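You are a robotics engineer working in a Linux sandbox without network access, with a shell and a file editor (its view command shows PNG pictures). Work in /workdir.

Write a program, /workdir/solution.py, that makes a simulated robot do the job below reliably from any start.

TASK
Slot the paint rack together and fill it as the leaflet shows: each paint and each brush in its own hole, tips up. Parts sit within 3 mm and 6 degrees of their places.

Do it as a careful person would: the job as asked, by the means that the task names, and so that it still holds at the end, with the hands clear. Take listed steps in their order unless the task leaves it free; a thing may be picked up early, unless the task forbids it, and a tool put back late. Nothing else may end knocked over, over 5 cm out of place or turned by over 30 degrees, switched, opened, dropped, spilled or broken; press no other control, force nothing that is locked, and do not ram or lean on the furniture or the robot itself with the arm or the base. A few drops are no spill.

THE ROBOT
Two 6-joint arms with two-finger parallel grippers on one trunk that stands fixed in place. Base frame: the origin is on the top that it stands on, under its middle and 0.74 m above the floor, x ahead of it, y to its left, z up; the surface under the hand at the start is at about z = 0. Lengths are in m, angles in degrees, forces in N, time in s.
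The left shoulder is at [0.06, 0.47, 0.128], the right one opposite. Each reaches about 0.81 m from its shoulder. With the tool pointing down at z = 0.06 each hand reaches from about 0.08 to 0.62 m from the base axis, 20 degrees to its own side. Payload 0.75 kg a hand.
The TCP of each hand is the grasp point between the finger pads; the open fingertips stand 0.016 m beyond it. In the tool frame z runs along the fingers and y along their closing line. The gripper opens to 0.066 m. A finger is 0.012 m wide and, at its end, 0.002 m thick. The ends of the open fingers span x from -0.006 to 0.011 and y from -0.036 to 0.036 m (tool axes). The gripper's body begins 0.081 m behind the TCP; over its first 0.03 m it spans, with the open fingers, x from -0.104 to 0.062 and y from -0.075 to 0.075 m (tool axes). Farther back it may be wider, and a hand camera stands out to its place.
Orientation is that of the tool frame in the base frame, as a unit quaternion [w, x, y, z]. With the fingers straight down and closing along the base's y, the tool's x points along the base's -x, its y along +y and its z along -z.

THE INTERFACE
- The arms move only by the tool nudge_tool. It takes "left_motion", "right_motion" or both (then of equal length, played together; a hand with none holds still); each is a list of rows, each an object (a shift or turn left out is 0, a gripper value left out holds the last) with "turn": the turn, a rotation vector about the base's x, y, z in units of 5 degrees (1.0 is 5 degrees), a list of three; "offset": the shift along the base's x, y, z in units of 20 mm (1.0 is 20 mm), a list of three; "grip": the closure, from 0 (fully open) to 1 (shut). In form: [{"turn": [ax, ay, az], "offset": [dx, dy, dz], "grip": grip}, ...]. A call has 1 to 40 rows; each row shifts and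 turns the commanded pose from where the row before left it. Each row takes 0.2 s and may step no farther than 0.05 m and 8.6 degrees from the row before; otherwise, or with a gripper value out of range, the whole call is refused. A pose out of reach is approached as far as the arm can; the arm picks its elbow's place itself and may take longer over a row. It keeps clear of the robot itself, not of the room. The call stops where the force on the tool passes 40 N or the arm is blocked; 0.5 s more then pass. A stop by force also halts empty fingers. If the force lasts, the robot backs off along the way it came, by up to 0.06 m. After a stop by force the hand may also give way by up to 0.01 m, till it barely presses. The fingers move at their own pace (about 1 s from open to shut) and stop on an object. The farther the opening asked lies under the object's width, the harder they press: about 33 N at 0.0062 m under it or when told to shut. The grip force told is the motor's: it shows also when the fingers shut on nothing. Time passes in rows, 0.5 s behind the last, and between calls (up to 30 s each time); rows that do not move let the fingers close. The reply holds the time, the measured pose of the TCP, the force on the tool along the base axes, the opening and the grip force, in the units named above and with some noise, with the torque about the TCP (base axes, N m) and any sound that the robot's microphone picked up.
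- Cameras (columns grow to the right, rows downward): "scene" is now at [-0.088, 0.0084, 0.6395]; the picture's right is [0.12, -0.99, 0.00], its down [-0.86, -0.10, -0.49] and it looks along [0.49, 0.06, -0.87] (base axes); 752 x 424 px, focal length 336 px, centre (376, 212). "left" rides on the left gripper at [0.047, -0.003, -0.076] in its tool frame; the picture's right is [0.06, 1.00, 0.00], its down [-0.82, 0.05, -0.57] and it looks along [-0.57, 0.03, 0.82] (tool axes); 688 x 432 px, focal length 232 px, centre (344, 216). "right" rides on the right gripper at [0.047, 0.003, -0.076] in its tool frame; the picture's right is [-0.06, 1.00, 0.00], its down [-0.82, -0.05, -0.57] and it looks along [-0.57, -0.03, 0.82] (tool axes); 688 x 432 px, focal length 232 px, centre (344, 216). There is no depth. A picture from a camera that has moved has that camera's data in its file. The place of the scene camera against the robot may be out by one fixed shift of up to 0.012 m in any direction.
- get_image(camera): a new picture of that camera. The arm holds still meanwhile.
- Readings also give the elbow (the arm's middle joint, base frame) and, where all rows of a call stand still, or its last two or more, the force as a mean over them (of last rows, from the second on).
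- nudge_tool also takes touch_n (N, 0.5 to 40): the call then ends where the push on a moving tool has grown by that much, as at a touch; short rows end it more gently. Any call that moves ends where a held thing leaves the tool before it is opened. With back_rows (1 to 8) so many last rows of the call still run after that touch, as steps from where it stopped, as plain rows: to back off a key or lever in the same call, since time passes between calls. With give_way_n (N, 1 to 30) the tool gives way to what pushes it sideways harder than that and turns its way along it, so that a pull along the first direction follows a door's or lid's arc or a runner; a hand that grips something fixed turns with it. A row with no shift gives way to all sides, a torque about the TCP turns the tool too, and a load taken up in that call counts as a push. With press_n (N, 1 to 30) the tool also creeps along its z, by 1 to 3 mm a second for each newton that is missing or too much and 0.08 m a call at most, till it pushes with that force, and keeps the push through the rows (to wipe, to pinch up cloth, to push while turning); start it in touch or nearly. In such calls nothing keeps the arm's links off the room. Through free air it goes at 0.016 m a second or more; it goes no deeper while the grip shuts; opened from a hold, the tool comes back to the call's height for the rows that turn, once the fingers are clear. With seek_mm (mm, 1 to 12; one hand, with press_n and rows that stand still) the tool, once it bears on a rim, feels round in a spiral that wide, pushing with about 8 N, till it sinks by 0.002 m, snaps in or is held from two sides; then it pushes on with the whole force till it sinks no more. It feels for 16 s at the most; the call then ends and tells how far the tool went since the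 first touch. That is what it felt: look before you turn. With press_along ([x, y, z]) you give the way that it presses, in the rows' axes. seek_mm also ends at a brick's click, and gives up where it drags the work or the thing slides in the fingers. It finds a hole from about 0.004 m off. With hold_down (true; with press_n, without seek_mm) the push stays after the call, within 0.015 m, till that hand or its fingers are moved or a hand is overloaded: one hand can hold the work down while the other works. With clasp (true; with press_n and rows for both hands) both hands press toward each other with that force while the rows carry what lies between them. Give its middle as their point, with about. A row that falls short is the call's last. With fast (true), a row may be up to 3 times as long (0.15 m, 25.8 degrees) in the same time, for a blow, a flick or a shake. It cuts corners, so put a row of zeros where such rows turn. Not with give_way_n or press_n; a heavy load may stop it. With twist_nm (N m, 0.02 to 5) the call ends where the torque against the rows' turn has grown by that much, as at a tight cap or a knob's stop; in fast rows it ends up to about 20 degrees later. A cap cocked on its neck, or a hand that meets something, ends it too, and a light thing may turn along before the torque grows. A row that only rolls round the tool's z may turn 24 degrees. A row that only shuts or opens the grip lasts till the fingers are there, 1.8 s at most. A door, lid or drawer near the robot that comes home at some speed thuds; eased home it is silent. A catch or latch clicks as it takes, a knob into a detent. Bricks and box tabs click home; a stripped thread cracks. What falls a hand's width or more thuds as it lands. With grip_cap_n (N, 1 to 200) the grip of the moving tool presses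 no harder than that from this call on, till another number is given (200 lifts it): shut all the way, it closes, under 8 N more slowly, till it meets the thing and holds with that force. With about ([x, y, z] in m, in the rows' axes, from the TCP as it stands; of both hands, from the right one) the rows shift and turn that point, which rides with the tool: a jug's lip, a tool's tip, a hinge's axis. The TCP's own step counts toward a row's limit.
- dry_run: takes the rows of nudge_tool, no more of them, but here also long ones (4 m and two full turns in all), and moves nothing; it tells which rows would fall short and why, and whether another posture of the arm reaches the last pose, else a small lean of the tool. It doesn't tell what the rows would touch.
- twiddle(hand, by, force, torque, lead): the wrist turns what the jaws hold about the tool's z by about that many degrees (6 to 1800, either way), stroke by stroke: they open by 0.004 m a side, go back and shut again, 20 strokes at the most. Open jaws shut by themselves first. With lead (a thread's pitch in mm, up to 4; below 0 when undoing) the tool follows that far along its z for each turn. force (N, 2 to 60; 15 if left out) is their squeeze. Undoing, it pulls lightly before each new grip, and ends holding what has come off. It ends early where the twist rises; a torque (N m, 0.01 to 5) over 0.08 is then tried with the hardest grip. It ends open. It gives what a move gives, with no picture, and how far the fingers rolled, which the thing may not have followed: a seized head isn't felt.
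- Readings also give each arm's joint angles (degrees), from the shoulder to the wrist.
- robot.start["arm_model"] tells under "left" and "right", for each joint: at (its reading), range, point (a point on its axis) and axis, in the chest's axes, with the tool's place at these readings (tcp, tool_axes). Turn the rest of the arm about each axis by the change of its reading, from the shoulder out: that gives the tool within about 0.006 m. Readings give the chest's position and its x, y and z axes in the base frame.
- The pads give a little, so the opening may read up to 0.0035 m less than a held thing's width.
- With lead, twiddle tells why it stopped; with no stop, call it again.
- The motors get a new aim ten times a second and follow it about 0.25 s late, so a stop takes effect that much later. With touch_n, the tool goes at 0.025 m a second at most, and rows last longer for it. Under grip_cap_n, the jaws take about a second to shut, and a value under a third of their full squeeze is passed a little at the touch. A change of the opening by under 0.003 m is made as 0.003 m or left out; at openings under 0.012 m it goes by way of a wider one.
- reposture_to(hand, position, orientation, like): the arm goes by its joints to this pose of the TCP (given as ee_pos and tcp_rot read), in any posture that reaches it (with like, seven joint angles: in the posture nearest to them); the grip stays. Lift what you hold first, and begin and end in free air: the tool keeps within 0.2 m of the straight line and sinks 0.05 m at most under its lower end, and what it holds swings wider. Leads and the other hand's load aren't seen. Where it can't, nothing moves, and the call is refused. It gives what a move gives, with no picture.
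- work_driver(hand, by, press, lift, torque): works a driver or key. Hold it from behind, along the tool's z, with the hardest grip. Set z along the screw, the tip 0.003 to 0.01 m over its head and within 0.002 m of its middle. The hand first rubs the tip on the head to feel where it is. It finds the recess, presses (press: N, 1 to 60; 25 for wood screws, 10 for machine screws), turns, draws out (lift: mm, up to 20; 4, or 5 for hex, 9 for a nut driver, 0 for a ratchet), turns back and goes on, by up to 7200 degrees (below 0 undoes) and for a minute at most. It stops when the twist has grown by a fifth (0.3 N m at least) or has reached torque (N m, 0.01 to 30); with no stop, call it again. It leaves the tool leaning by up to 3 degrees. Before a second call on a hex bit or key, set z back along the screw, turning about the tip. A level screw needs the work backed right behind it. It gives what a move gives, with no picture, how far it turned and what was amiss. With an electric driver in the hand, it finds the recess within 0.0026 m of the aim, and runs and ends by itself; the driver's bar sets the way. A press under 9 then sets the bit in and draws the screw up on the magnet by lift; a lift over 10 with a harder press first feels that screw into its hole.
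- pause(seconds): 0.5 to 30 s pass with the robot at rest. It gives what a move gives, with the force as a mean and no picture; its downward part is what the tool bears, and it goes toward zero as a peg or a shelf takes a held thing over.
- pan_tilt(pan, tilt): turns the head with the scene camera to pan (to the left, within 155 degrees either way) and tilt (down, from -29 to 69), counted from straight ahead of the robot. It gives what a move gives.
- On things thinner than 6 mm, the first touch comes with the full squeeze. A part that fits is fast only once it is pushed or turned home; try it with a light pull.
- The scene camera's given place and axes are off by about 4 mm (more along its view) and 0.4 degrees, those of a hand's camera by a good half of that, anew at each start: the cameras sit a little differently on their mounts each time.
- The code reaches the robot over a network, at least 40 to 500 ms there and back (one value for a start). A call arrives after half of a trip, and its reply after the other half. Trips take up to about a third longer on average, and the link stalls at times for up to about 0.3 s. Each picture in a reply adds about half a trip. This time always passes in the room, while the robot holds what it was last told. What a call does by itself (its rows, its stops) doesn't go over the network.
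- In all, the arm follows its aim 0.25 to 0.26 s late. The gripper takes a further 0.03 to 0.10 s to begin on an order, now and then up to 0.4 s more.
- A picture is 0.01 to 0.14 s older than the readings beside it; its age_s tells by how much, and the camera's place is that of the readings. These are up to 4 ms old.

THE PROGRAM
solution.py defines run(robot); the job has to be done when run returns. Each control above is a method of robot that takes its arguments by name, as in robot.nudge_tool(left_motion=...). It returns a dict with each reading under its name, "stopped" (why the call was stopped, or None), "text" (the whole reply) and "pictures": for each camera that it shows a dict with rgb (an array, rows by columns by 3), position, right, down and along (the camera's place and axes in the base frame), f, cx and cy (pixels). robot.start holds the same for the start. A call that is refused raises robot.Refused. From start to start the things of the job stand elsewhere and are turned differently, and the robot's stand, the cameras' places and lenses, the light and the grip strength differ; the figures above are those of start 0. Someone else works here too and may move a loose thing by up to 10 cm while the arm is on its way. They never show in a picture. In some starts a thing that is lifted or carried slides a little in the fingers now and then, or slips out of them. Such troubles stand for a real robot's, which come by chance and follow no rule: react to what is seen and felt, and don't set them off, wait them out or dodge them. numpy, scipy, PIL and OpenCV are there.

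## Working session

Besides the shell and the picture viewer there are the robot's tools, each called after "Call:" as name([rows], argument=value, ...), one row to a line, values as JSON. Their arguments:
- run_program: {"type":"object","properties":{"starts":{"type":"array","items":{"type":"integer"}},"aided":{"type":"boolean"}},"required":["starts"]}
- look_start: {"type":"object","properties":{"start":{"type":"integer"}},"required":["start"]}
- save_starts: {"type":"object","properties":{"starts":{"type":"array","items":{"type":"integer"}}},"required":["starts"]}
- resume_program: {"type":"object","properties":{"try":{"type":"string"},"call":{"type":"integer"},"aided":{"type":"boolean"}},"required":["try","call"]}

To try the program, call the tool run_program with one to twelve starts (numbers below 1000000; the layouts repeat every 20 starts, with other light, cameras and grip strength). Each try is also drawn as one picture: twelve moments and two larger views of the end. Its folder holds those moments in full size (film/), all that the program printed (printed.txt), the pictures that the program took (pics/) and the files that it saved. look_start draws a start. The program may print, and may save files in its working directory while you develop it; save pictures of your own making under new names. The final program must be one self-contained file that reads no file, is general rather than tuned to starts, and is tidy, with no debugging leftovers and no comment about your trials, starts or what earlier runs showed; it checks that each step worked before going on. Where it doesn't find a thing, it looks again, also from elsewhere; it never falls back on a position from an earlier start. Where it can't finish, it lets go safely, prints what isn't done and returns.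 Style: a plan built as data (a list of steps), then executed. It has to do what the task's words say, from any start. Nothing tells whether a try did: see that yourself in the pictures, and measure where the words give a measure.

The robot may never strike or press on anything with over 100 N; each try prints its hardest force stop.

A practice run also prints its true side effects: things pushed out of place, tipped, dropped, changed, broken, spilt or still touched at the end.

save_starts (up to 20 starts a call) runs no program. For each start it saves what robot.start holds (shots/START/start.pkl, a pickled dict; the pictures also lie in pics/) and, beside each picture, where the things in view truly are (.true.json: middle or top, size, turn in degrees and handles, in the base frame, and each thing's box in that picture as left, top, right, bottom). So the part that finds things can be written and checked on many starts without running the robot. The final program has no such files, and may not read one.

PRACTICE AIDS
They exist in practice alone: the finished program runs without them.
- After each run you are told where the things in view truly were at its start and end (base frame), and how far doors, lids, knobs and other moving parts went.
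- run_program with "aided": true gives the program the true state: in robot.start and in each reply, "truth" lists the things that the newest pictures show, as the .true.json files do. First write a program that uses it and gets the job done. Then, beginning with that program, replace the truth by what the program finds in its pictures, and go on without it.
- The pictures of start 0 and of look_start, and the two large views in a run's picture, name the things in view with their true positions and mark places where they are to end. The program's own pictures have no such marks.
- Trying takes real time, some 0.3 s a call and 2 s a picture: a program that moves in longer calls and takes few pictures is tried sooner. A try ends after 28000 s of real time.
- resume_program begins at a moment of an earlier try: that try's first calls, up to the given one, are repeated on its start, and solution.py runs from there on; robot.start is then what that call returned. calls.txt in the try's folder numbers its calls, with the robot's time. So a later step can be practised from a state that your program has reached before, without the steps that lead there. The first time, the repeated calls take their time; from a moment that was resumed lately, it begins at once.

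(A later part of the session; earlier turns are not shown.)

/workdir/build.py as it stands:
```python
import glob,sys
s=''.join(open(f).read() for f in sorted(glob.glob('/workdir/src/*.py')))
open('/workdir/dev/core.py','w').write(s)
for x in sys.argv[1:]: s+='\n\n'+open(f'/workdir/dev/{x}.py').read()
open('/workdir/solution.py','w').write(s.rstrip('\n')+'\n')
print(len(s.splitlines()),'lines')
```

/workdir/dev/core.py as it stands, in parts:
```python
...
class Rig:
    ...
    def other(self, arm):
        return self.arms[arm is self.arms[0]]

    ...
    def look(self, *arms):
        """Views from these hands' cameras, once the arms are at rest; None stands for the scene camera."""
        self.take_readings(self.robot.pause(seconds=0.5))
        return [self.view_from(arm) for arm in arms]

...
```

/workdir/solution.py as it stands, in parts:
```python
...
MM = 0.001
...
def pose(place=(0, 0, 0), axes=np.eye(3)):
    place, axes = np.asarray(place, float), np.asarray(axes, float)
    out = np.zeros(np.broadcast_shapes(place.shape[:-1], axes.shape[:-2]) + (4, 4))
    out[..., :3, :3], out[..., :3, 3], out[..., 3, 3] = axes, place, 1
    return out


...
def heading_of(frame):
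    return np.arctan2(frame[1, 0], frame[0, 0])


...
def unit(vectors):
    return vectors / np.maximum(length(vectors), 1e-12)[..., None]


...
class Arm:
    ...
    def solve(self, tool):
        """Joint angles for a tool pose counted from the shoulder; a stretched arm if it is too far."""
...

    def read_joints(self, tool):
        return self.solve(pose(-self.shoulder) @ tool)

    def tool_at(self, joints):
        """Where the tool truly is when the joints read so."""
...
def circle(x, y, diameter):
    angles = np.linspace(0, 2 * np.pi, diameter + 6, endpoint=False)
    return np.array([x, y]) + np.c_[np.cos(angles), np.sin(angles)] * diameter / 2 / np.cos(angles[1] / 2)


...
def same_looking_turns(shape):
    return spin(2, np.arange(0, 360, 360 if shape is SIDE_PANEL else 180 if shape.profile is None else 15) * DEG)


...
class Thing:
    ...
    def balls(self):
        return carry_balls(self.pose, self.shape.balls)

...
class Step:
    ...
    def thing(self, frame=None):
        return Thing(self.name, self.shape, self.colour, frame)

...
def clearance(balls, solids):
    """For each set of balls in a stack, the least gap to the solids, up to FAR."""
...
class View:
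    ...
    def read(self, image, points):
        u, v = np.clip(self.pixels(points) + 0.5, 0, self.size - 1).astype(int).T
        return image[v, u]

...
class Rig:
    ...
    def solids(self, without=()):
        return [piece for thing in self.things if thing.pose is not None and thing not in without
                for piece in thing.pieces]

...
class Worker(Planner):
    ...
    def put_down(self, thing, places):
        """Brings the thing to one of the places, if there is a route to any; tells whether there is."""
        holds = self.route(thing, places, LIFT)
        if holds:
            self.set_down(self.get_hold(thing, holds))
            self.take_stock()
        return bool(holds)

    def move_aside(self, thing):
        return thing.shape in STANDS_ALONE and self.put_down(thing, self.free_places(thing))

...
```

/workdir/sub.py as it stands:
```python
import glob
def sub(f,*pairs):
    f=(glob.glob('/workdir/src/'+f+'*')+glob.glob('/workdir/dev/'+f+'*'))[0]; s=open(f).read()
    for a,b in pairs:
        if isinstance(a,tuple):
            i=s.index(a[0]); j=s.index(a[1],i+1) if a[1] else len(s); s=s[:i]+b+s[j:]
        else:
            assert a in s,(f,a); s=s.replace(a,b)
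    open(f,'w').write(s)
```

```bash
cd /workdir; python3 - <<'E'
from sub import sub
sub('90',("views += self.look(self.other(arm), None)","views = self.look(*self.arms, None)"))
E
python3 build.py; awk 'length>120{print FILENAME":"FNR": "$0}' src/*.py; sed -n 60,125p src/00_head.py; cat src/10_mat.py
```

```text
2152 lines
src/30_kit.py:100:                         for height, side in ((7.2, 1), (23.6, -1)) for outward in unit(np.c_[circle(0, 0, 42), [0] * 48])])
src/85_route.py:72:         return places[bare][clearance(balls[bare], [*self.solids([thing]), *self.trunk, round_the_rack]) > 25 * MM][:160]
src/90_work.py:259:         if not (self.move_aside(thing) or self.put_down(thing, self.taken_from[thing] @ same_looking_turns(thing.shape))):


def carry(frame, points):
    """Points given in a frame, expressed in that frame's parent."""
    points = np.asarray(points, float)
    if points.ndim == 1:
        return frame[..., :3, :3] @ points + frame[..., :3, 3]
    return points @ np.swapaxes(frame[..., :3, :3], -1, -2) + frame[..., None, :3, 3]


def turn_matrix(vector):
    return Rotation.from_rotvec(vector).as_matrix()


def turn_between(first, second):
    """The rotation vector, in the parent's axes, that takes the first pose to the second."""
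    relative = second[..., :3, :3] @ np.swapaxes(first[..., :3, :3], -1, -2)
    return Rotation.from_matrix(relative).as_rotvec()


def difference(first, second):
    """Shift and rotation vector, in the parent's axes, from the first pose to the second."""
    return np.concatenate([second[..., :3, 3] - first[..., :3, 3], turn_between(first, second)], -1)


def displaced(frame, change):
    """The pose that differs from `frame` by `change`."""
    change = np.asarray(change, float)
    return pose(frame[:3, 3] + change[..., :3], turn_matrix(change[..., 3:]) @ frame[:3, :3])


def apart(first, second):
    """Distance and angle between two poses."""
    change = difference(first, second)
    return length(change[..., :3]), length(change[..., 3:])


def straight(first, second, step, turn_step=3 * DEG):
    """Poses along the straight way, without the first one."""
    distance, angle = apart(first, second)
    count = int(max(distance / step, angle / turn_step)) + 1
    return displaced(first, np.arange(1, count + 1)[:, None] / count * difference(first, second))


def on_table(x, y, heading=0.0, z=0.0):
    return shift(x, y, z) @ spin(2, heading)


def heading_of(frame):
    return np.arctan2(frame[1, 0], frame[0, 0])


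def length(vectors):
    return np.linalg.norm(vectors, axis=-1)


def unit(vectors):
    return vectors / np.maximum(length(vectors), 1e-12)[..., None]


# ------------------------------------------------------------------------------------------------
# The cutting mat: its grid tells where a camera truly is
# ------------------------------------------------------------------------------------------------

GRID = 12.7 * MM
HEAVY_EVERY = 4


def reported_pose(picture):
    left, _, right = np.linalg.svd(np.array([picture[k] for k in ("right", "down", "along")]).T)
    return pose(picture["position"], left @ right)


def bluish(colours):
    red, green, blue = cv2.split(colours)
    return (blue > 1.2 * red + 4) & (green > 1.05 * red) & (blue > 1.04 * green) & (blue > 35)


def mat_lines(rgb):
    """Points on the mat's light lines: pixel places, normals of the lines and their strengths."""
    blue = bluish(cv2.GaussianBlur(rgb.astype(np.float32), (0, 0), 1))
    on_mat = cv2.erode(blue.astype(np.uint8), np.ones((5, 5), np.uint8), borderValue=0) > 0
    light = cv2.GaussianBlur(np.log(rgb.astype(np.float32).sum(2) + 20), (0, 0), 1)
    du, dv, duu, dvv, duv = (cv2.Sobel(light, cv2.CV_32F, a, b) * (a + b) / 8
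                             for a, b in ((1, 0), (0, 1), (2, 0), (0, 2), (1, 1)))
    spread = np.hypot((duu - dvv) / 2, duv)
    strength = spread - (duu + dvv) / 2
    v, u = np.nonzero(on_mat & (strength > 0.004) & (np.abs(2 * spread - strength) < 0.45 * strength))
    angle = np.arctan2(-2 * duv[v, u], dvv[v, u] - duu[v, u]) / 2
    normals = np.stack([np.cos(angle), np.sin(angle)], 1)
    slope = du[v, u] * normals[:, 0] + dv[v, u] * normals[:, 1]
    to_crest = (slope / strength[v, u])[:, None] * normals
    crest = np.abs(to_crest).max(1) < 0.55
    return (np.stack([u, v], 1) + to_crest + 0.5)[crest], normals[crest], strength[v, u][crest]


def number_lines(spots, middle, family):
    """Numbers the lines of one family in a small patch; also tells which points sit on one."""
    across, along = ((spots - middle) / GRID).T[[family, 1 - family]]
    warps = np.arange(-0.24, 0.25, 0.02)
    waves = np.exp(2j * np.pi * np.outer(1 + warps, across)) @ np.exp(2j * np.pi * np.outer(along, warps))
    i, j = np.unravel_index(np.argmax(np.abs(waves)), waves.shape)
    phase = np.angle(waves[i, j]) / (2 * np.pi)
    count = (1 + warps[i]) * across + warps[j] * along - phase
    return np.round(count) + np.round(middle[family] / GRID + phase), np.abs(count - np.round(count)) < 0.15


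def camera_over_mat(picture, guess):
    """The camera's pose, counted from a crossing of heavy lines as `guess` is, or None."""
    pixels, normals, strength = mat_lines(picture["rgb"])
    rays = np.c_[(pixels - (picture["cx"], picture["cy"])) / picture["f"], np.ones(len(pixels))]
    axes, height = guess[:3, :3], guess[2, 3]
    planes = np.abs(np.c_[normals, -(normals * rays[:, :2]).sum(1)] @ axes.T)[:, :2]
    family = planes.argmax(1)
    ways = rays @ axes.T
    fall = np.maximum(-ways[:, 2], 1e-3)
    slant = np.choose(family, ways.T[:2]) / fall
    pixel_size = length(axes[family, :2] + slant[:, None] * axes[2, :2]) / fall * height / picture["f"]
    usable = (GRID / pixel_size > 4.5) & (planes.min(1) < 0.45 * planes.max(1))
    if usable.sum() < 600:
        return None
    kept = np.flatnonzero(usable & (strength > 0.35 * np.percentile(strength[usable], 75)))
    kept = np.random.default_rng(0).permutation(kept)[:6000]
    rays, family, strength, pixel_size = rays[kept], family[kept], strength[kept], pixel_size[kept]
    spots = guess[:2, 3] + ways[kept, :2] / fall[kept, None] * height

    seeds = spots[:150]
    near = length(seeds[:, None] - spots) < 35 * MM
    richness = np.minimum(*(near @ ((family == k) * np.sqrt(pixel_size)) for k in (0, 1)))
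    prior = 1 / np.array([0.03, 0.03, 0.01, 0.08, 0.08, 0.08]) ** 2
    for _ in range(3):
        seed = seeds[np.argmax(richness)]
        richness[length(seeds - seed) < 40 * MM] *= 0.1
        reach = length(spots - seed)
        numbers, weights, camera = np.zeros(len(rays)), np.zeros(len(rays)), guess
        for k in (0, 1):
            patch = (reach < 35 * MM) & (family == k)
            numbers[patch], weights[patch] = number_lines(spots[patch], seed, k)
        for radius in (0, 0, 0.045, 0.06, 0.085, 0.12, 0.18, 0.3, 2, 2, 2):
            ways = rays @ camera[:3, :3].T
            slant = -np.choose(family, ways.T[:2]) / ways[:, 2]
            across = camera[family, 3] + camera[2, 3] * slant
            if radius:
                numbers = np.round(across / GRID)
            miss = (across - numbers * GRID) / pixel_size
            if radius:
                weights = (reach < radius) / (1 + (miss / (0.5 if radius > 1 else 1)) ** 2) ** 2
            by_shift = np.c_[family == 0, family == 1, slant]
            by_turn = np.cross(ways, by_shift) * (-camera[2, 3] / ways[:, 2:])
            slopes = np.c_[by_shift, by_turn] / pixel_size[:, None]
            weighted = slopes.T * weights
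            camera = displaced(camera, np.linalg.solve(weighted @ slopes + np.diag(prior),
                                                       -weighted @ miss - prior * difference(guess, camera)))
        hits = np.abs(miss) < 0.7
        if hits.mean() > 0.7:
            break
    else:
        return None

    period = GRID * HEAVY_EVERY
    for k in (0, 1):
        lines = [strength[hits & (family == k) & (numbers % HEAVY_EVERY == n)] for n in range(HEAVY_EVERY)]
        if min(map(len, lines)) < 10:
            return None
        camera[k, 3] -= GRID * np.argmax([np.log(line).mean() for line in lines])
        camera[k, 3] += period * np.round((guess[k, 3] - camera[k, 3]) / period)
    return camera


class Mat:
    """The frame that everything is measured in: fixed to the mat, and close to the base frame."""

    def __init__(self, pictures):
        period = GRID * HEAVY_EVERY
        phases = np.zeros(2, complex)
        for picture in pictures:
            reported = reported_pose(picture)
            found = camera_over_mat(picture, reported)
            if found is not None:
                phases += np.exp(2j * np.pi * (reported - found)[:2, 3] / period)
        self.crossing = shift(*np.angle(phases) / (2 * np.pi) * period)

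    def locate(self, picture, guess):
        found = camera_over_mat(picture, inverse(self.crossing) @ guess)
        return None if found is None else self.crossing @ found
```

```bash
cd /workdir; python3 - <<'E'
from sub import sub
sub('30',("""                        for height, side in ((7.2, 1), (23.6, -1)) for outward in unit(np.c_[circle(0, 0, 42), [0] * 48])])""",
"""                        for height, side in ((7.2, 1), (23.6, -1))
                        for outward in unit(np.c_[circle(0, 0, 42), [0] * 48])])"""))
sub('85',("""        return places[bare][clearance(balls[bare], [*self.solids([thing]), *self.trunk, round_the_rack]) > 25 * MM][:160]""",
"""        clear = clearance(balls[bare], [*self.solids([thing]), *self.trunk, round_the_rack]) > 25 * MM
        return places[bare][clear][:160]"""))
sub('90',("""        if not (self.move_aside(thing) or self.put_down(thing, self.taken_from[thing] @ same_looking_turns(thing.shape))):""",
"""        old_places = self.taken_from[thing] @ same_looking_turns(thing.shape)
        if not (self.move_aside(thing) or self.put_down(thing, old_places)):"""))
E
python3 build.py; cat > dev/lint.py <<'E'
import ast,re,collections,builtins
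s=open('/workdir/solution.py').read(); T=ast.parse(s)
use=collections.Counter(); defs=set()
for n in ast.walk(T):
    if isinstance(n,ast.Name): (use.update([n.id]) if isinstance(n.ctx,ast.Load) else defs.add(n.id))
    if isinstance(n,ast.Attribute): (use.update([n.attr]) if isinstance(n.ctx,ast.Load) else defs.add(n.attr))
    if isinstance(n,(ast.FunctionDef,ast.ClassDef)): defs.add(n.name)
    if isinstance(n,ast.arg): defs.add(n.arg)
    if isinstance(n,ast.alias): defs.add((n.asname or n.name))
    if isinstance(n,ast.ExceptHandler) and n.name: defs.add(n.name)
print('unused',[d for d in defs if not use[d]])
print('undefined',{n.id for n in ast.walk(T) if isinstance(n,ast.Name)}-defs-set(dir(builtins)))
for f in ast.walk(T):
    if isinstance(f,ast.FunctionDef):
        L={n.id for n in ast.walk(f) if isinstance(n,ast.Name) and isinstance(n.ctx,ast.Load)}
        U=({a.arg for a in f.args.args}|{n.id for n in ast.walk(f) if isinstance(n,ast.Name) and isinstance(n.ctx,ast.Store)})-L-{'_'}
        if U: print(f.name,U)
print('long',[i+1 for i,l in enumerate(s.split('\n')) if len(l)>120])
E
python3 dev/lint.py; grep -n "print(" solution.py
```

```text
2155 lines
unused ['read_joints', '_', 'run', 'heading_of']
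undefined set()
likely_poses {'score'}
long []
1555:                    print(f"Not done: the {piece.name} can't be seen in its place any more.")
2105:            print(f"{name}: {setback}")
2155:        print("Not done:", ", ".join(step.name for step in worker.steps_left))
```

```bash
cd /workdir; python3 - <<'E'
from sub import sub
sub('00',("""def heading_of(frame):
    return np.arctan2(frame[1, 0], frame[0, 0])


""",""))
sub('20',("""    def read_joints(self, tool):
        return self.solve(pose(-self.shoulder) @ tool)

""",""))
E
grep -l -e heading_of -e read_joints dev/*.py; python3 build.py; python3 dev/lint.py; python3 -c "import solution"; cp solution.py v/final_a.py
```

```text
dev/aims.py
dev/core.py
dev/x_jit.py
dev/x_rig.py
2148 lines
unused ['run', '_']
undefined set()
likely_poses {'score'}
long []
```

Call:
run_program(starts=[100,101,102,103,104,105,106,107,108,109,110,111])

```text
start 100: the program ran to its end; ended at 1328 s after 905 calls; force stops 0; side effects: none; picture: runs/029_start100/film.png
truly, at the start (base frame, m): slotted rack base middle [0.267, -0.019, 0.011], turned -87.0 degrees; riser block middle [0.022, -0.143, 0.015], turned 64.0 degrees; stepped side panel middle [0.315, 0.213, 0.046], turned -166.0 degrees; stepped side panel middle [0.274, 0.203, 0.046], turned -166.0 degrees; notched back panel middle [0.356, 0.223, 0.055], turned -76.0 degrees; upper hole plate middle [0.426, -0.127, 0.003], turned 84.0 degrees; lower hole plate middle [0.357, -0.342, 0.017], turned 53.0 degrees; black paint dropper middle [0.26, 0.363, 0.04], turned -143.0 degrees; grey paint dropper middle [0.116, -0.094, 0.04], turned -83.0 degrees; white paint dropper middle [0.466, 0.004, 0.04], turned 92.0 degrees; yellow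 paint dropper middle [0.089, 0.286, 0.04], turned 84.0 degrees; brown paint dropper middle [0.397, 0.027, 0.04], turned -99.0 degrees; green paint dropper middle [0.131, 0.186, 0.04], turned 13.0 degrees; short orange brush middle [0.494, -0.339, 0.074], turned -113.0 degrees; short teal brush middle [0.514, -0.291, 0.074], turned -113.0 degrees; slotted parts holder middle [0.315, 0.213, 0.013], turned -76.0 degrees
truly, at the end (base frame, m): slotted rack base middle [0.268, -0.019, 0.011], turned -86.0 degrees; riser block middle [0.286, -0.017, 0.027], turned -86.0 degrees; stepped side panel middle [0.263, 0.067, 0.043], turned -86.0 degrees; stepped side panel middle [0.274, -0.104, 0.043], turned -86.0 degrees; notched back panel middle [0.315, -0.015, 0.062], turned -86.0 degrees; upper hole plate middle [0.287, -0.017, 0.077], turned -86.0 degrees; lower hole plate middle [0.237, -0.02, 0.045], turned 93.0 degrees; black paint dropper middle [0.283, 0.043, 0.082], turned 38.0 degrees; grey paint dropper middle [0.286, 0.004, 0.082], turned -34.0 degrees; white paint dropper middle [0.288, -0.036, 0.082], turned 79.0 degrees; yellow paint dropper middle [0.291, -0.077, 0.082], turned -109.0 degrees; brown paint dropper middle [0.236, -0.001, 0.052], turned 119.0 degrees; green paint dropper middle [0.239, -0.04, 0.052], turned -13.0 degrees; short orange brush middle [0.236, 0.043, 0.078], turned -71.0 degrees; short teal brush middle [0.241, -0.08, 0.078], turned 119.0 degrees; ribbed parts rest middle [0.331, -0.27, 0.007], turned -90.0 degrees

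start 101: the program ran to its end; ended at 1373 s after 912 calls; force stops 0; side effects: none; picture: runs/029_start101/film.png
truly, at the start (base frame, m): slotted rack base middle [0.166, 0.026, 0.011], turned -73.0 degrees; riser block middle [0.207, -0.278, 0.015], turned 174.0 degrees; stepped side panel middle [0.421, 0.308, 0.046], turned 155.0 degrees; stepped side panel middle [0.383, 0.326, 0.046], turned 155.0 degrees; notched back panel middle [0.459, 0.29, 0.055], turned -115.0 degrees; upper hole plate middle [0.367, -0.255, 0.015], turned 80.0 degrees; lower hole plate middle [0.62, -0.362, 0.003], turned -108.0 degrees; black paint dropper middle [0.328, 0.028, 0.04], turned -25.0 degrees; grey paint dropper middle [0.293, 0.409, 0.04], turned 88.0 degrees; white paint dropper middle [0.302, 0.242, 0.04], turned 58.0 degrees; yellow paint dropper middle [0.274, 0.189, 0.04], turned 177.0 degrees; brown paint dropper middle [0.384, 0.039, 0.04], turned -136.0 degrees; green paint dropper middle [0.439, 0.092, 0.04], turned -130.0 degrees; short orange brush middle [0.498, -0.306, 0.074], turned -103.0 degrees; ribbed parts rest middle [0.386, -0.217, 0.007], turned -93.0 degrees; brush stand block middle [0.504, -0.281, 0.02], turned -13.0 degrees
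truly, at the end (base frame, m): slotted rack base middle [0.166, 0.024, 0.011], turned -73.0 degrees; riser block middle [0.184, 0.029, 0.027], turned -73.0 degrees; stepped side panel middle [0.192, -0.059, 0.043], turned -73.0 degrees; stepped side panel middle [0.142, 0.106, 0.043], turned -73.0 degrees; notched back panel middle [0.212, 0.037, 0.062], turned -73.0 degrees; upper hole plate middle [0.184, 0.029, 0.077], turned 107.0 degrees; lower hole plate middle [0.137, 0.014, 0.045], turned 107.0 degrees; black paint dropper middle [0.167, 0.085, 0.082], turned -53.0 degrees; grey paint dropper middle [0.178, 0.047, 0.082], turned -46.0 degrees; white paint dropper middle [0.19, 0.009, 0.082], turned 45.0 degrees; yellow paint dropper middle [0.203, -0.029, 0.082], turned -16.0 degrees; brown paint dropper middle [0.131, 0.032, 0.052], turned 92.0 degrees; green paint dropper middle [0.144, -0.005, 0.052], turned -53.0 degrees; short orange brush middle [0.121, 0.07, 0.078], turned -58.0 degrees; short teal brush middle [0.154, -0.045, 0.078], turned 62.0 degrees; slotted parts holder middle [0.42, 0.309, 0.013], turned -116.0 degrees

start 102: the program ran to its end; ended at 1576 s after 1009 calls; force stops 0; side effects: none; picture: runs/029_start102/film.png
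truly, at the start (base frame, m): slotted rack base middle [0.207, 0.018, 0.011], turned -64.0 degrees; riser block middle [0.041, -0.182, 0.015], turned 19.0 degrees; stepped side panel middle [0.34, 0.275, 0.046], turned -178.0 degrees; stepped side panel middle [0.298, 0.274, 0.046], turned -178.0 degrees; notched back panel middle [0.382, 0.277, 0.055], turned -88.0 degrees; upper hole plate middle [0.368, -0.227, 0.01], turned 89.0 degrees; lower hole plate middle [0.21, -0.286, 0.012], turned -69.0 degrees; black paint dropper middle [0.339, 0.136, 0.04], turned -90.0 degrees; grey paint dropper middle [-0.001, 0.185, 0.04], turned 9.0 degrees; white paint dropper middle [0.349, 0.031, 0.04], turned 167.0 degrees; yellow paint dropper middle [0.226, 0.411, 0.04], turned -41.0 degrees; brown paint dropper middle [0.174, 0.27, 0.04], turned 11.0 degrees; green paint dropper middle [0.382, -0.04, 0.04], turned 29.0 degrees; short orange brush middle [0.437, -0.296, 0.074], turned -109.0 degrees; short teal brush middle [0.454, -0.247, 0.074], turned -109.0 degrees; leaflet middle [0.536, 0.042, 0.133], turned -92.0 degrees
truly, at the end (base frame, m): slotted rack base middle [0.208, 0.018, 0.011], turned -64.0 degrees; riser block middle [0.224, 0.026, 0.027], turned 116.0 degrees; stepped side panel middle [0.246, -0.06, 0.043], turned -64.0 degrees; stepped side panel middle [0.171, 0.095, 0.043], turned -64.0 degrees; notched back panel middle [0.25, 0.038, 0.062], turned 116.0 degrees; upper hole plate middle [0.225, 0.025, 0.077], turned 116.0 degrees; lower hole plate middle [0.18, 0.004, 0.045], turned 116.0 degrees; black paint dropper middle [0.199, 0.079, 0.082], turned -109.0 degrees; grey paint dropper middle [0.217, 0.044, 0.082], turned 34.0 degrees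; white paint dropper middle [0.234, 0.006, 0.082], turned 163.0 degrees; yellow paint dropper middle [0.252, -0.029, 0.082], turned 180.0 degrees; brown paint dropper middle [0.172, 0.021, 0.052], turned 98.0 degrees; green paint dropper middle [0.189, -0.014, 0.052], turned -155.0 degrees; short orange brush middle [0.152, 0.059, 0.078], turned -64.0 degrees; short teal brush middle [0.207, -0.049, 0.078], turned 116.0 degrees; brush stand block middle [0.445, -0.273, 0.02], turned -20.0 degrees
lower plate: the fingers did not close on it
lower plate: the fingers did not close on it
lower plate: the fingers did not close on it

start 103: the program ran to its end; ended at 1527 s after 934 calls; force stops 0; side effects: none; picture: runs/029_start103/film.png
truly, at the start (base frame, m): slotted rack base middle [0.264, -0.024, 0.011], turned -93.0 degrees; riser block middle [0.142, -0.259, 0.015], turned 22.0 degrees; stepped side panel middle [0.388, 0.266, 0.046], turned 166.0 degrees; stepped side panel middle [0.348, 0.276, 0.046], turned 166.0 degrees; notched back panel middle [0.429, 0.255, 0.055], turned -104.0 degrees; upper hole plate middle [0.388, -0.276, 0.017], turned -102.0 degrees; lower hole plate middle [0.284, -0.316, 0.012], turned 79.0 degrees; black paint dropper middle [0.378, 0.013, 0.04], turned -33.0 degrees; grey paint dropper middle [0.431, 0.029, 0.04], turned -70.0 degrees; white paint dropper middle [0.097, 0.35, 0.04], turned -27.0 degrees; yellow paint dropper middle [0.353, 0.123, 0.04], turned -96.0 degrees; brown paint dropper middle [0.02, 0.077, 0.04], turned 156.0 degrees; green paint dropper middle [0.434, -0.125, 0.04], turned -97.0 degrees; short orange brush middle [0.499, -0.339, 0.074], turned -98.0 degrees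; short teal brush middle [0.506, -0.287, 0.074], turned -98.0 degrees; ribbed parts rest middle [0.35, -0.269, 0.007], turned -102.0 degrees
truly, at the end (base frame, m): slotted rack base middle [0.264, -0.024, 0.011], turned -93.0 degrees; riser block middle [0.282, -0.026, 0.027], turned 87.0 degrees; stepped side panel middle [0.269, 0.061, 0.043], turned -93.0 degrees; stepped side panel middle [0.26, -0.111, 0.043], turned -93.0 degrees; notched back panel middle [0.312, -0.028, 0.062], turned -93.0 degrees; upper hole plate middle [0.283, -0.026, 0.077], turned -93.0 degrees; lower hole plate middle [0.234, -0.023, 0.045], turned 87.0 degrees; black paint dropper middle [0.286, 0.034, 0.082], turned 9.0 degrees; grey paint dropper middle [0.284, -0.006, 0.082], turned -11.0 degrees; white paint dropper middle [0.282, -0.046, 0.082], turned -148.0 degrees; yellow paint dropper middle [0.28, -0.086, 0.082], turned 7.0 degrees; brown paint dropper middle [0.235, -0.004, 0.052], turned -131.0 degrees; green paint dropper middle [0.233, -0.042, 0.052], turned -39.0 degrees; short orange brush middle [0.237, 0.037, 0.078], turned -3.0 degrees; short teal brush middle [0.231, -0.082, 0.078], turned -17.0 degrees; slotted parts holder middle [0.388, 0.266, 0.013], turned -104.0 degrees
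lower plate: the fingers did not close on it

start 104: the program ran to its end; ended at 1705 s after 952 calls; force stops 0; side effects: none; picture: runs/029_start104/film.png
truly, at the start (base frame, m): slotted rack base middle [0.296, -0.025, 0.011], turned -90.0 degrees; riser block middle [0.164, -0.223, 0.015], turned 21.0 degrees; stepped side panel middle [0.382, 0.216, 0.046], turned 169.0 degrees; stepped side panel middle [0.341, 0.224, 0.046], turned 169.0 degrees; notched back panel middle [0.423, 0.208, 0.055], turned -101.0 degrees; upper hole plate middle [0.405, -0.089, 0.003], turned -93.0 degrees; lower hole plate middle [0.282, -0.387, 0.014], turned -15.0 degrees; black paint dropper middle [0.448, 0.04, 0.04], turned 83.0 degrees; grey paint dropper middle [0.264, 0.361, 0.04], turned -116.0 degrees; white paint dropper middle [0.398, 0.055, 0.04], turned -141.0 degrees; yellow paint dropper middle [0.064, 0.327, 0.04], turned 108.0 degrees; brown paint dropper middle [0.202, 0.132, 0.04], turned 27.0 degrees; green paint dropper middle [0.232, 0.283, 0.04], turned 27.0 degrees; short orange brush middle [0.498, -0.318, 0.074], turned -93.0 degrees; slotted parts holder middle [0.382, 0.216, 0.013], turned -101.0 degrees; ribbed parts rest middle [0.38, -0.322, 0.007], turned -99.0 degrees
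truly, at the end (base frame, m): slotted rack base middle [0.297, -0.025, 0.011], turned -90.0 degrees; riser block middle [0.315, -0.025, 0.027], turned 90.0 degrees; stepped side panel middle [0.296, 0.061, 0.043], turned -90.0 degrees; stepped side panel middle [0.298, -0.111, 0.043], turned -90.0 degrees; notched back panel middle [0.344, -0.025, 0.062], turned 90.0 degrees; upper hole plate middle [0.315, -0.025, 0.077], turned -90.0 degrees; lower hole plate middle [0.266, -0.025, 0.045], turned 90.0 degrees; black paint dropper middle [0.315, 0.035, 0.082], turned 84.0 degrees; grey paint dropper middle [0.315, -0.005, 0.082], turned 95.0 degrees; white paint dropper middle [0.316, -0.045, 0.082], turned 176.0 degrees; yellow paint dropper middle [0.317, -0.085, 0.082], turned -56.0 degrees; brown paint dropper middle [0.266, -0.006, 0.052], turned 57.0 degrees; green paint dropper middle [0.267, -0.044, 0.052], turned -93.0 degrees; short orange brush middle [0.268, 0.033, 0.078], turned -58.0 degrees; short teal brush middle [0.266, -0.086, 0.078], turned 0.0 degrees; ribbed parts rest middle [0.38, -0.322, 0.007], turned -99.0 degrees

start 105: the program ran to its end; ended at 1755 s after 978 calls; force stops 0; side effects: none; picture: runs/029_start105/film.png
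truly, at the start (base frame, m): slotted rack base middle [0.379, 0.049, 0.011], turned 87.0 degrees; riser block middle [0.23, -0.311, 0.015], turned 107.0 degrees; stepped side panel middle [0.448, 0.269, 0.046], turned -179.0 degrees; stepped side panel middle [0.406, 0.268, 0.046], turned -179.0 degrees; notched back panel middle [0.49, 0.27, 0.055], turned -89.0 degrees; upper hole plate middle [0.388, -0.274, 0.015], turned 93.0 degrees; lower hole plate middle [0.311, -0.269, 0.014], turned -91.0 degrees; black paint dropper middle [0.217, 0.401, 0.04], turned 16.0 degrees; grey paint dropper middle [0.25, -0.112, 0.04], turned 167.0 degrees; white paint dropper middle [0.185, 0.248, 0.04], turned 64.0 degrees; yellow paint dropper middle [0.323, 0.332, 0.04], turned 85.0 degrees; brown paint dropper middle [0.399, 0.374, 0.04], turned -143.0 degrees; green paint dropper middle [0.294, 0.199, 0.04], turned 36.0 degrees; short orange brush middle [0.514, -0.276, 0.074], turned -83.0 degrees; short teal brush middle [0.509, -0.225, 0.074], turned -83.0 degrees; slotted parts holder middle [0.448, 0.269, 0.013], turned -89.0 degrees
truly, at the end (base frame, m): slotted rack base middle [0.382, 0.043, 0.011], turned 88.0 degrees; riser block middle [0.364, 0.044, 0.027], turned -92.0 degrees; stepped side panel middle [0.379, -0.043, 0.043], turned 88.0 degrees; stepped side panel middle [0.386, 0.128, 0.043], turned 88.0 degrees; notched back panel middle [0.336, 0.044, 0.062], turned 88.0 degrees; upper hole plate middle [0.365, 0.044, 0.077], turned 88.0 degrees; lower hole plate middle [0.414, 0.041, 0.045], turned -92.0 degrees; black paint dropper middle [0.361, -0.015, 0.082], turned 162.0 degrees; grey paint dropper middle [0.363, 0.025, 0.082], turned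 138.0 degrees; white paint dropper middle [0.366, 0.064, 0.082], turned 31.0 degrees; yellow paint dropper middle [0.368, 0.103, 0.082], turned 23.0 degrees; brown paint dropper middle [0.413, 0.02, 0.052], turned 19.0 degrees; green paint dropper middle [0.414, 0.062, 0.052], turned -12.0 degrees; short orange brush middle [0.411, -0.021, 0.078], turned -47.0 degrees; short teal brush middle [0.416, 0.101, 0.078], turned -63.0 degrees; slotted parts holder middle [0.448, 0.269, 0.013], turned -89.0 degrees

start 106: the program ran to its end; ended at 1827 s after 1086 calls; force stops 0; side effects: none; picture: runs/029_start106/film.png
truly, at the start (base frame, m): slotted rack base middle [0.377, 0.03, 0.011], turned -87.0 degrees; riser block middle [0.129, -0.106, 0.015], turned -109.0 degrees; stepped side panel middle [0.433, 0.237, 0.046], turned -176.0 degrees; stepped side panel middle [0.391, 0.234, 0.046], turned -176.0 degrees; notched back panel middle [0.475, 0.24, 0.055], turned -86.0 degrees; upper hole plate middle [0.429, -0.212, 0.017], turned -58.0 degrees; lower hole plate middle [0.327, -0.247, 0.012], turned 122.0 degrees; black paint dropper middle [0.317, 0.197, 0.04], turned 5.0 degrees; grey paint dropper middle [0.412, 0.385, 0.04], turned -120.0 degrees; white paint dropper middle [0.175, 0.21, 0.04], turned -172.0 degrees; yellow paint dropper middle [0.241, 0.197, 0.04], turned 137.0 degrees; brown paint dropper middle [0.159, 0.289, 0.04], turned 93.0 degrees; green paint dropper middle [0.192, 0.059, 0.04], turned -57.0 degrees; short orange brush middle [0.615, -0.269, 0.074], turned -64.0 degrees; short teal brush middle [0.593, -0.222, 0.074], turned -64.0 degrees; slotted parts holder middle [0.433, 0.237, 0.013],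 turned -86.0 degrees
truly, at the end (base frame, m): slotted rack base middle [0.385, 0.015, 0.011], turned -88.0 degrees; riser block middle [0.402, 0.016, 0.027], turned -88.0 degrees; stepped side panel middle [0.382, 0.101, 0.043], turned -88.0 degrees; stepped side panel middle [0.388, -0.071, 0.043], turned -88.0 degrees; notched back panel middle [0.432, 0.017, 0.062], turned 92.0 degrees; upper hole plate middle [0.403, 0.015, 0.077], turned -88.0 degrees; lower hole plate middle [0.354, 0.014, 0.045], turned -88.0 degrees; black paint dropper middle [0.401, 0.076, 0.082], turned 142.0 degrees; grey paint dropper middle [0.402, 0.035, 0.082], turned 50.0 degrees; white paint dropper middle [0.404, -0.005, 0.082], turned 53.0 degrees; yellow paint dropper middle [0.406, -0.045, 0.082], turned -86.0 degrees; brown paint dropper middle [0.353, 0.034, 0.052], turned -40.0 degrees; green paint dropper middle [0.356, -0.006, 0.052], turned -99.0 degrees; short orange brush middle [0.352, 0.073, 0.078], turned -51.0 degrees; short teal brush middle [0.358, -0.048, 0.078], turned -26.0 degrees; slotted parts holder middle [0.433, 0.237, 0.013], turned -86.0 degrees
riser: the riser is not where it was
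back panel: the left arm can't go straight there

start 107: the program ran to its end; ended at 1514 s after 950 calls; force stops 0; side effects: none; picture: runs/029_start107/film.png
truly, at the start (base frame, m): slotted rack base middle [0.354, -0.009, 0.011], turned -86.0 degrees; riser block middle [0.21, -0.264, 0.015], turned -94.0 degrees; stepped side panel middle [0.35, 0.212, 0.046], turned -180.0 degrees; stepped side panel middle [0.308, 0.212, 0.046], turned -180.0 degrees; notched back panel middle [0.392, 0.212, 0.055], turned -90.0 degrees; upper hole plate middle [0.385, -0.259, 0.017], turned -94.0 degrees; lower hole plate middle [0.058, -0.208, 0.003], turned 76.0 degrees; black paint dropper middle [0.238, 0.122, 0.04], turned 150.0 degrees; grey paint dropper middle [0.289, 0.319, 0.04], turned 62.0 degrees; white paint dropper middle [0.223, -0.052, 0.04], turned -33.0 degrees; yellow paint dropper middle [0.235, 0.354, 0.04], turned -8.0 degrees; brown paint dropper middle [0.225, -0.124, 0.04], turned 128.0 degrees; green paint dropper middle [0.23, 0.183, 0.04], turned -15.0 degrees; short orange brush middle [0.516, -0.354, 0.074], turned -99.0 degrees; short teal brush middle [0.524, -0.303, 0.074], turned -99.0 degrees; slotted parts holder middle [0.35, 0.212, 0.013], turned -90.0 degrees
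truly, at the end (base frame, m): slotted rack base middle [0.354, -0.008, 0.011], turned -86.0 degrees; riser block middle [0.372, -0.007, 0.027], turned 94.0 degrees; stepped side panel middle [0.361, -0.094, 0.043], turned -86.0 degrees; stepped side panel middle [0.348, 0.078, 0.043], turned -86.0 degrees; notched back panel middle [0.401, -0.005, 0.062], turned 94.0 degrees; upper hole plate middle [0.373, -0.007, 0.077], turned 94.0 degrees; lower hole plate middle [0.324, -0.01, 0.045], turned 94.0 degrees; black paint dropper middle [0.369, 0.053, 0.082], turned 139.0 degrees; grey paint dropper middle [0.372, 0.013, 0.082], turned -99.0 degrees; white paint dropper middle [0.375, -0.026, 0.082], turned 121.0 degrees; yellow paint dropper middle [0.378, -0.068, 0.082], turned 161.0 degrees; brown paint dropper middle [0.323, 0.01, 0.052], turned 163.0 degrees; green paint dropper middle [0.325, -0.031, 0.052], turned 5.0 degrees; short orange brush middle [0.321, 0.053, 0.078], turned -71.0 degrees; short teal brush middle [0.33, -0.071, 0.078], turned -55.0 degrees; ribbed parts rest middle [0.346, -0.256, 0.007], turned -94.0 degrees

start 108: the program ran to its end; ended at 1351 s after 949 calls; force stops 0; side effects: none; picture: runs/029_start108/film.png
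truly, at the start (base frame, m): slotted rack base middle [0.276, -0.022, 0.011], turned -11.0 degrees; riser block middle [0.073, -0.304, 0.015], turned 40.0 degrees; stepped side panel middle [0.321, 0.27, 0.046], turned -180.0 degrees; stepped side panel middle [0.279, 0.27, 0.046], turned -180.0 degrees; notched back panel middle [0.363, 0.27, 0.055], turned -90.0 degrees; upper hole plate middle [0.303, -0.249, 0.017], turned -101.0 degrees; lower hole plate middle [0.207, -0.226, 0.017], turned 81.0 degrees; black paint dropper middle [0.084, 0.218, 0.04], turned -110.0 degrees; grey paint dropper middle [0.101, 0.141, 0.04], turned 10.0 degrees; white paint dropper middle [0.452, 0.275, 0.04], turned -96.0 degrees; yellow paint dropper middle [0.155, 0.303, 0.04], turned 120.0 degrees; brown paint dropper middle [0.19, 0.379, 0.012], turned -117.0 degrees; green paint dropper middle [0.156, 0.23, 0.04], turned -175.0 degrees; short orange brush middle [0.424, -0.287, 0.074], turned -72.0 degrees; short teal brush middle [0.408, -0.238, 0.074], turned -72.0 degrees; slotted parts holder middle [0.321, 0.27, 0.013], turned -90.0 degrees
truly, at the end (base frame, m): slotted rack base middle [0.283, -0.026, 0.011], turned -11.0 degrees; riser block middle [0.286, -0.008, 0.027], turned -11.0 degrees; stepped side panel middle [0.199, -0.01, 0.043], turned -11.0 degrees; stepped side panel middle [0.368, -0.043, 0.043], turned -11.0 degrees; notched back panel middle [0.292, 0.02, 0.062], turned -11.0 degrees; upper hole plate middle [0.287, -0.009, 0.077], turned -11.0 degrees; lower hole plate middle [0.277, -0.057, 0.045], turned -11.0 degrees; black paint dropper middle [0.228, 0.003, 0.082], turned -61.0 degrees; grey paint dropper middle [0.267, -0.005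, 0.082], turned 148.0 degrees; white paint dropper middle [0.307, -0.011, 0.082], turned -109.0 degrees; yellow paint dropper middle [0.347, -0.021, 0.082], turned -117.0 degrees; brown paint dropper middle [0.257, -0.054, 0.052], turned -132.0 degrees; green paint dropper middle [0.297, -0.061, 0.052], turned 8.0 degrees; short orange brush middle [0.218, -0.045, 0.078], turned 139.0 degrees; short teal brush middle [0.336, -0.07, 0.078], turned 50.0 degrees; brush stand block middle [0.415, -0.263, 0.02], turned 18.0 degrees
riser: it has turned in the fingers

start 109: the program ran to its end; ended at 1425 s after 885 calls; force stops 0; side effects: none; picture: runs/029_start109/film.png
truly, at the start (base frame, m): slotted rack base middle [0.331, 0.026, 0.011], turned 105.0 degrees; riser block middle [-0.014, -0.12, 0.015], turned -33.0 degrees; stepped side panel middle [0.329, 0.267, 0.046], turned -179.0 degrees; stepped side panel middle [0.287, 0.266, 0.046], turned -179.0 degrees; notched back panel middle [0.371, 0.268, 0.055], turned -89.0 degrees; upper hole plate middle [0.208, -0.251, 0.017], turned -93.0 degrees; lower hole plate middle [0.13, -0.247, 0.017], turned -93.0 degrees; black paint dropper middle [0.079, 0.179, 0.04], turned -52.0 degrees; grey paint dropper middle [0.146, 0.215, 0.04], turned -103.0 degrees; white paint dropper middle [0.24, 0.367, 0.04], turned 74.0 degrees; yellow paint dropper middle [0.201, 0.072, 0.04], turned -153.0 degrees; brown paint dropper middle [0.019, 0.237, 0.04], turned 25.0 degrees; green paint dropper middle [0.432, 0.329, 0.04], turned 97.0 degrees; short orange brush middle [0.389, -0.332, 0.074], turned -104.0 degrees; short teal brush middle [0.401, -0.28, 0.074], turned -104.0 degrees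; brush stand block middle [0.395, -0.306, 0.02], turned -14.0 degrees
truly, at the end (base frame, m): slotted rack base middle [0.331, 0.025, 0.011], turned 105.0 degrees; riser block middle [0.314, 0.02, 0.027], turned 106.0 degrees; stepped side panel middle [0.308, 0.108, 0.043], turned 105.0 degrees; stepped side panel middle [0.354, -0.058, 0.043], turned 105.0 degrees; notched back panel middle [0.286, 0.012, 0.062], turned -75.0 degrees; upper hole plate middle [0.315, 0.02, 0.077], turned 106.0 degrees; lower hole plate middle [0.362, 0.033, 0.045], turned 106.0 degrees; black paint dropper middle [0.331, -0.038, 0.082], turned 98.0 degrees; grey paint dropper middle [0.321, 0.0, 0.082], turned 18.0 degrees; white paint dropper middle [0.31, 0.039, 0.082], turned -62.0 degrees; yellow paint dropper middle [0.299, 0.077, 0.082], turned 162.0 degrees; brown paint dropper middle [0.367, 0.013, 0.052], turned 177.0 degrees; green paint dropper middle [0.357, 0.052, 0.052], turned -127.0 degrees; short orange brush middle [0.38, -0.026, 0.078], turned -74.0 degrees; short teal brush middle [0.348, 0.089, 0.078], turned -46.0 degrees; brush stand block middle [0.394, -0.307, 0.02], turned -14.0 degrees

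start 110: the program ran to its end; ended at 1801 s after 892 calls; force stops 0; side effects: none; picture: runs/029_start110/film.png
truly, at the start (base frame, m): slotted rack base middle [0.295, -0.023, 0.011], turned -86.0 degrees; riser block middle [0.036, -0.196, 0.015], turned 54.0 degrees; stepped side panel middle [0.385, 0.229, 0.046], turned 173.0 degrees; stepped side panel middle [0.343, 0.234, 0.046], turned 173.0 degrees; notched back panel middle [0.427, 0.224, 0.055], turned -97.0 degrees; upper hole plate middle [0.433, -0.127, 0.003], turned -74.0 degrees; lower hole plate middle [0.271, -0.28, 0.017], turned -116.0 degrees; black paint dropper middle [0.119, 0.102, 0.04], turned 75.0 degrees; grey paint dropper middle [0.161, -0.155, 0.04], turned -28.0 degrees; white paint dropper middle [0.355, 0.135, 0.04], turned -109.0 degrees; yellow paint dropper middle [0.241, 0.19, 0.04], turned 69.0 degrees; brown paint dropper middle [0.057, 0.324, 0.04], turned -72.0 degrees; green paint dropper middle [0.093, 0.153, 0.04], turned -178.0 degrees; short orange brush middle [0.448, -0.387, 0.074], turned -100.0 degrees; short teal brush middle [0.457, -0.336, 0.074], turned -100.0 degrees; slotted parts holder middle [0.385, 0.229, 0.013], turned -97.0 degrees
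truly, at the end (base frame, m): slotted rack base middle [0.295, -0.023, 0.011], turned -86.0 degrees; riser block middle [0.313, -0.022, 0.027], turned -86.0 degrees; stepped side panel middle [0.29, 0.063, 0.043], turned -86.0 degrees; stepped side panel middle [0.301, -0.109, 0.043], turned -86.0 degrees; notched back panel middle [0.342, -0.02, 0.062], turned -86.0 degrees; upper hole plate middle [0.313, -0.022, 0.077], turned 94.0 degrees; lower hole plate middle [0.264, -0.025, 0.045], turned 94.0 degrees; black paint dropper middle [0.309, 0.039, 0.082], turned 64.0 degrees; grey paint dropper middle [0.312, -0.001, 0.082], turned 81.0 degrees; white paint dropper middle [0.314, -0.041, 0.082], turned -90.0 degrees; yellow paint dropper middle [0.318, -0.081, 0.082], turned -152.0 degrees; brown paint dropper middle [0.263, -0.006, 0.052], turned 140.0 degrees; green paint dropper middle [0.266, -0.046, 0.052], turned 51.0 degrees; short orange brush middle [0.259, 0.034, 0.078], turned -41.0 degrees; short teal brush middle [0.271, -0.084, 0.078], turned 139.0 degrees; brush stand block middle [0.452, -0.363, 0.02], turned -11.0 degrees

start 111: the program ran to its end; ended at 1599 s after 920 calls; force stops 0; side effects: none; picture: runs/029_start111/film.png
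truly, at the start (base frame, m): slotted rack base middle [0.259, 0.054, 0.011], turned 83.0 degrees; riser block middle [0.218, -0.293, 0.015], turned 93.0 degrees; stepped side panel middle [0.347, 0.268, 0.046], turned -175.0 degrees; stepped side panel middle [0.305, 0.264, 0.046], turned -175.0 degrees; notched back panel middle [0.389, 0.272, 0.055], turned -85.0 degrees; upper hole plate middle [0.37, -0.249, 0.017], turned -87.0 degrees; lower hole plate middle [0.292, -0.253, 0.017], turned -87.0 degrees; black paint dropper middle [0.448, 0.084, 0.04], turned -120.0 degrees; grey paint dropper middle [0.541, 0.315, 0.04], turned 177.0 degrees; white paint dropper middle [0.388, 0.119, 0.04], turned -82.0 degrees; yellow paint dropper middle [0.188, 0.217, 0.04], turned -13.0 degrees; brown paint dropper middle [0.21, 0.409, 0.04], turned -37.0 degrees; green paint dropper middle [0.373, -0.034, 0.04], turned -19.0 degrees; short orange brush middle [0.509, -0.259, 0.074], turned -102.0 degrees; short teal brush middle [0.52, -0.208, 0.074], turned -102.0 degrees; ribbed parts rest middle [0.331, -0.251, 0.007], turned -87.0 degrees
truly, at the end (base frame, m): slotted rack base middle [0.259, 0.054, 0.011], turned 83.0 degrees; stepped side panel middle [0.249, -0.032, 0.043], turned 83.0 degrees; stepped side panel middle [0.27, 0.139, 0.043], turned 83.0 degrees; notched back panel middle [0.213, 0.059, 0.062], turned -97.0 degrees; upper hole plate middle [0.242, 0.057, 0.077], turned 83.0 degrees; lower hole plate middle [0.29, 0.05, 0.045], turned 83.0 degrees; black paint dropper middle [0.235, -0.004, 0.082], turned -68.0 degrees; grey paint dropper middle [0.24, 0.036, 0.082], turned 19.0 degrees; white paint dropper middle [0.244, 0.075, 0.082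], turned -119.0 degrees; yellow paint dropper middle [0.248, 0.115, 0.082], turned -50.0 degrees; brown paint dropper middle [0.289, 0.029, 0.052], turned 165.0 degrees; green paint dropper middle [0.294, 0.069, 0.052], turned -145.0 degrees; short orange brush middle [0.285, -0.013, 0.078], turned 24.0 degrees; short teal brush middle [0.299, 0.109, 0.078], turned -52.0 degrees; slotted parts holder middle [0.345, 0.268, 0.013], turned -85.0 degrees; ribbed parts rest middle [0.331, -0.251, 0.007], turned -87.0 degrees
```

```bash
cd /workdir; ls; cmp solution.py v/final_a.py && echo same; wc -l solution.py; ls runs | tail -15; python3 dev/lint.py
```

```text
brief.sh
build.py
dev
issues.sh
last.sh
pics
runs
seg.sh
shots
solution.py
src
start0
sub.py
survey.py
t1.py
t2.py
v
same
2148 solution.py
028_start18
028_start34
028_start6
029_start100
029_start101
029_start102
029_start103
029_start104
029_start105
029_start106
029_start107
029_start108
029_start109
029_start110
029_start111
unused ['_', 'run']
undefined set()
likely_poses {'score'}
long []
```

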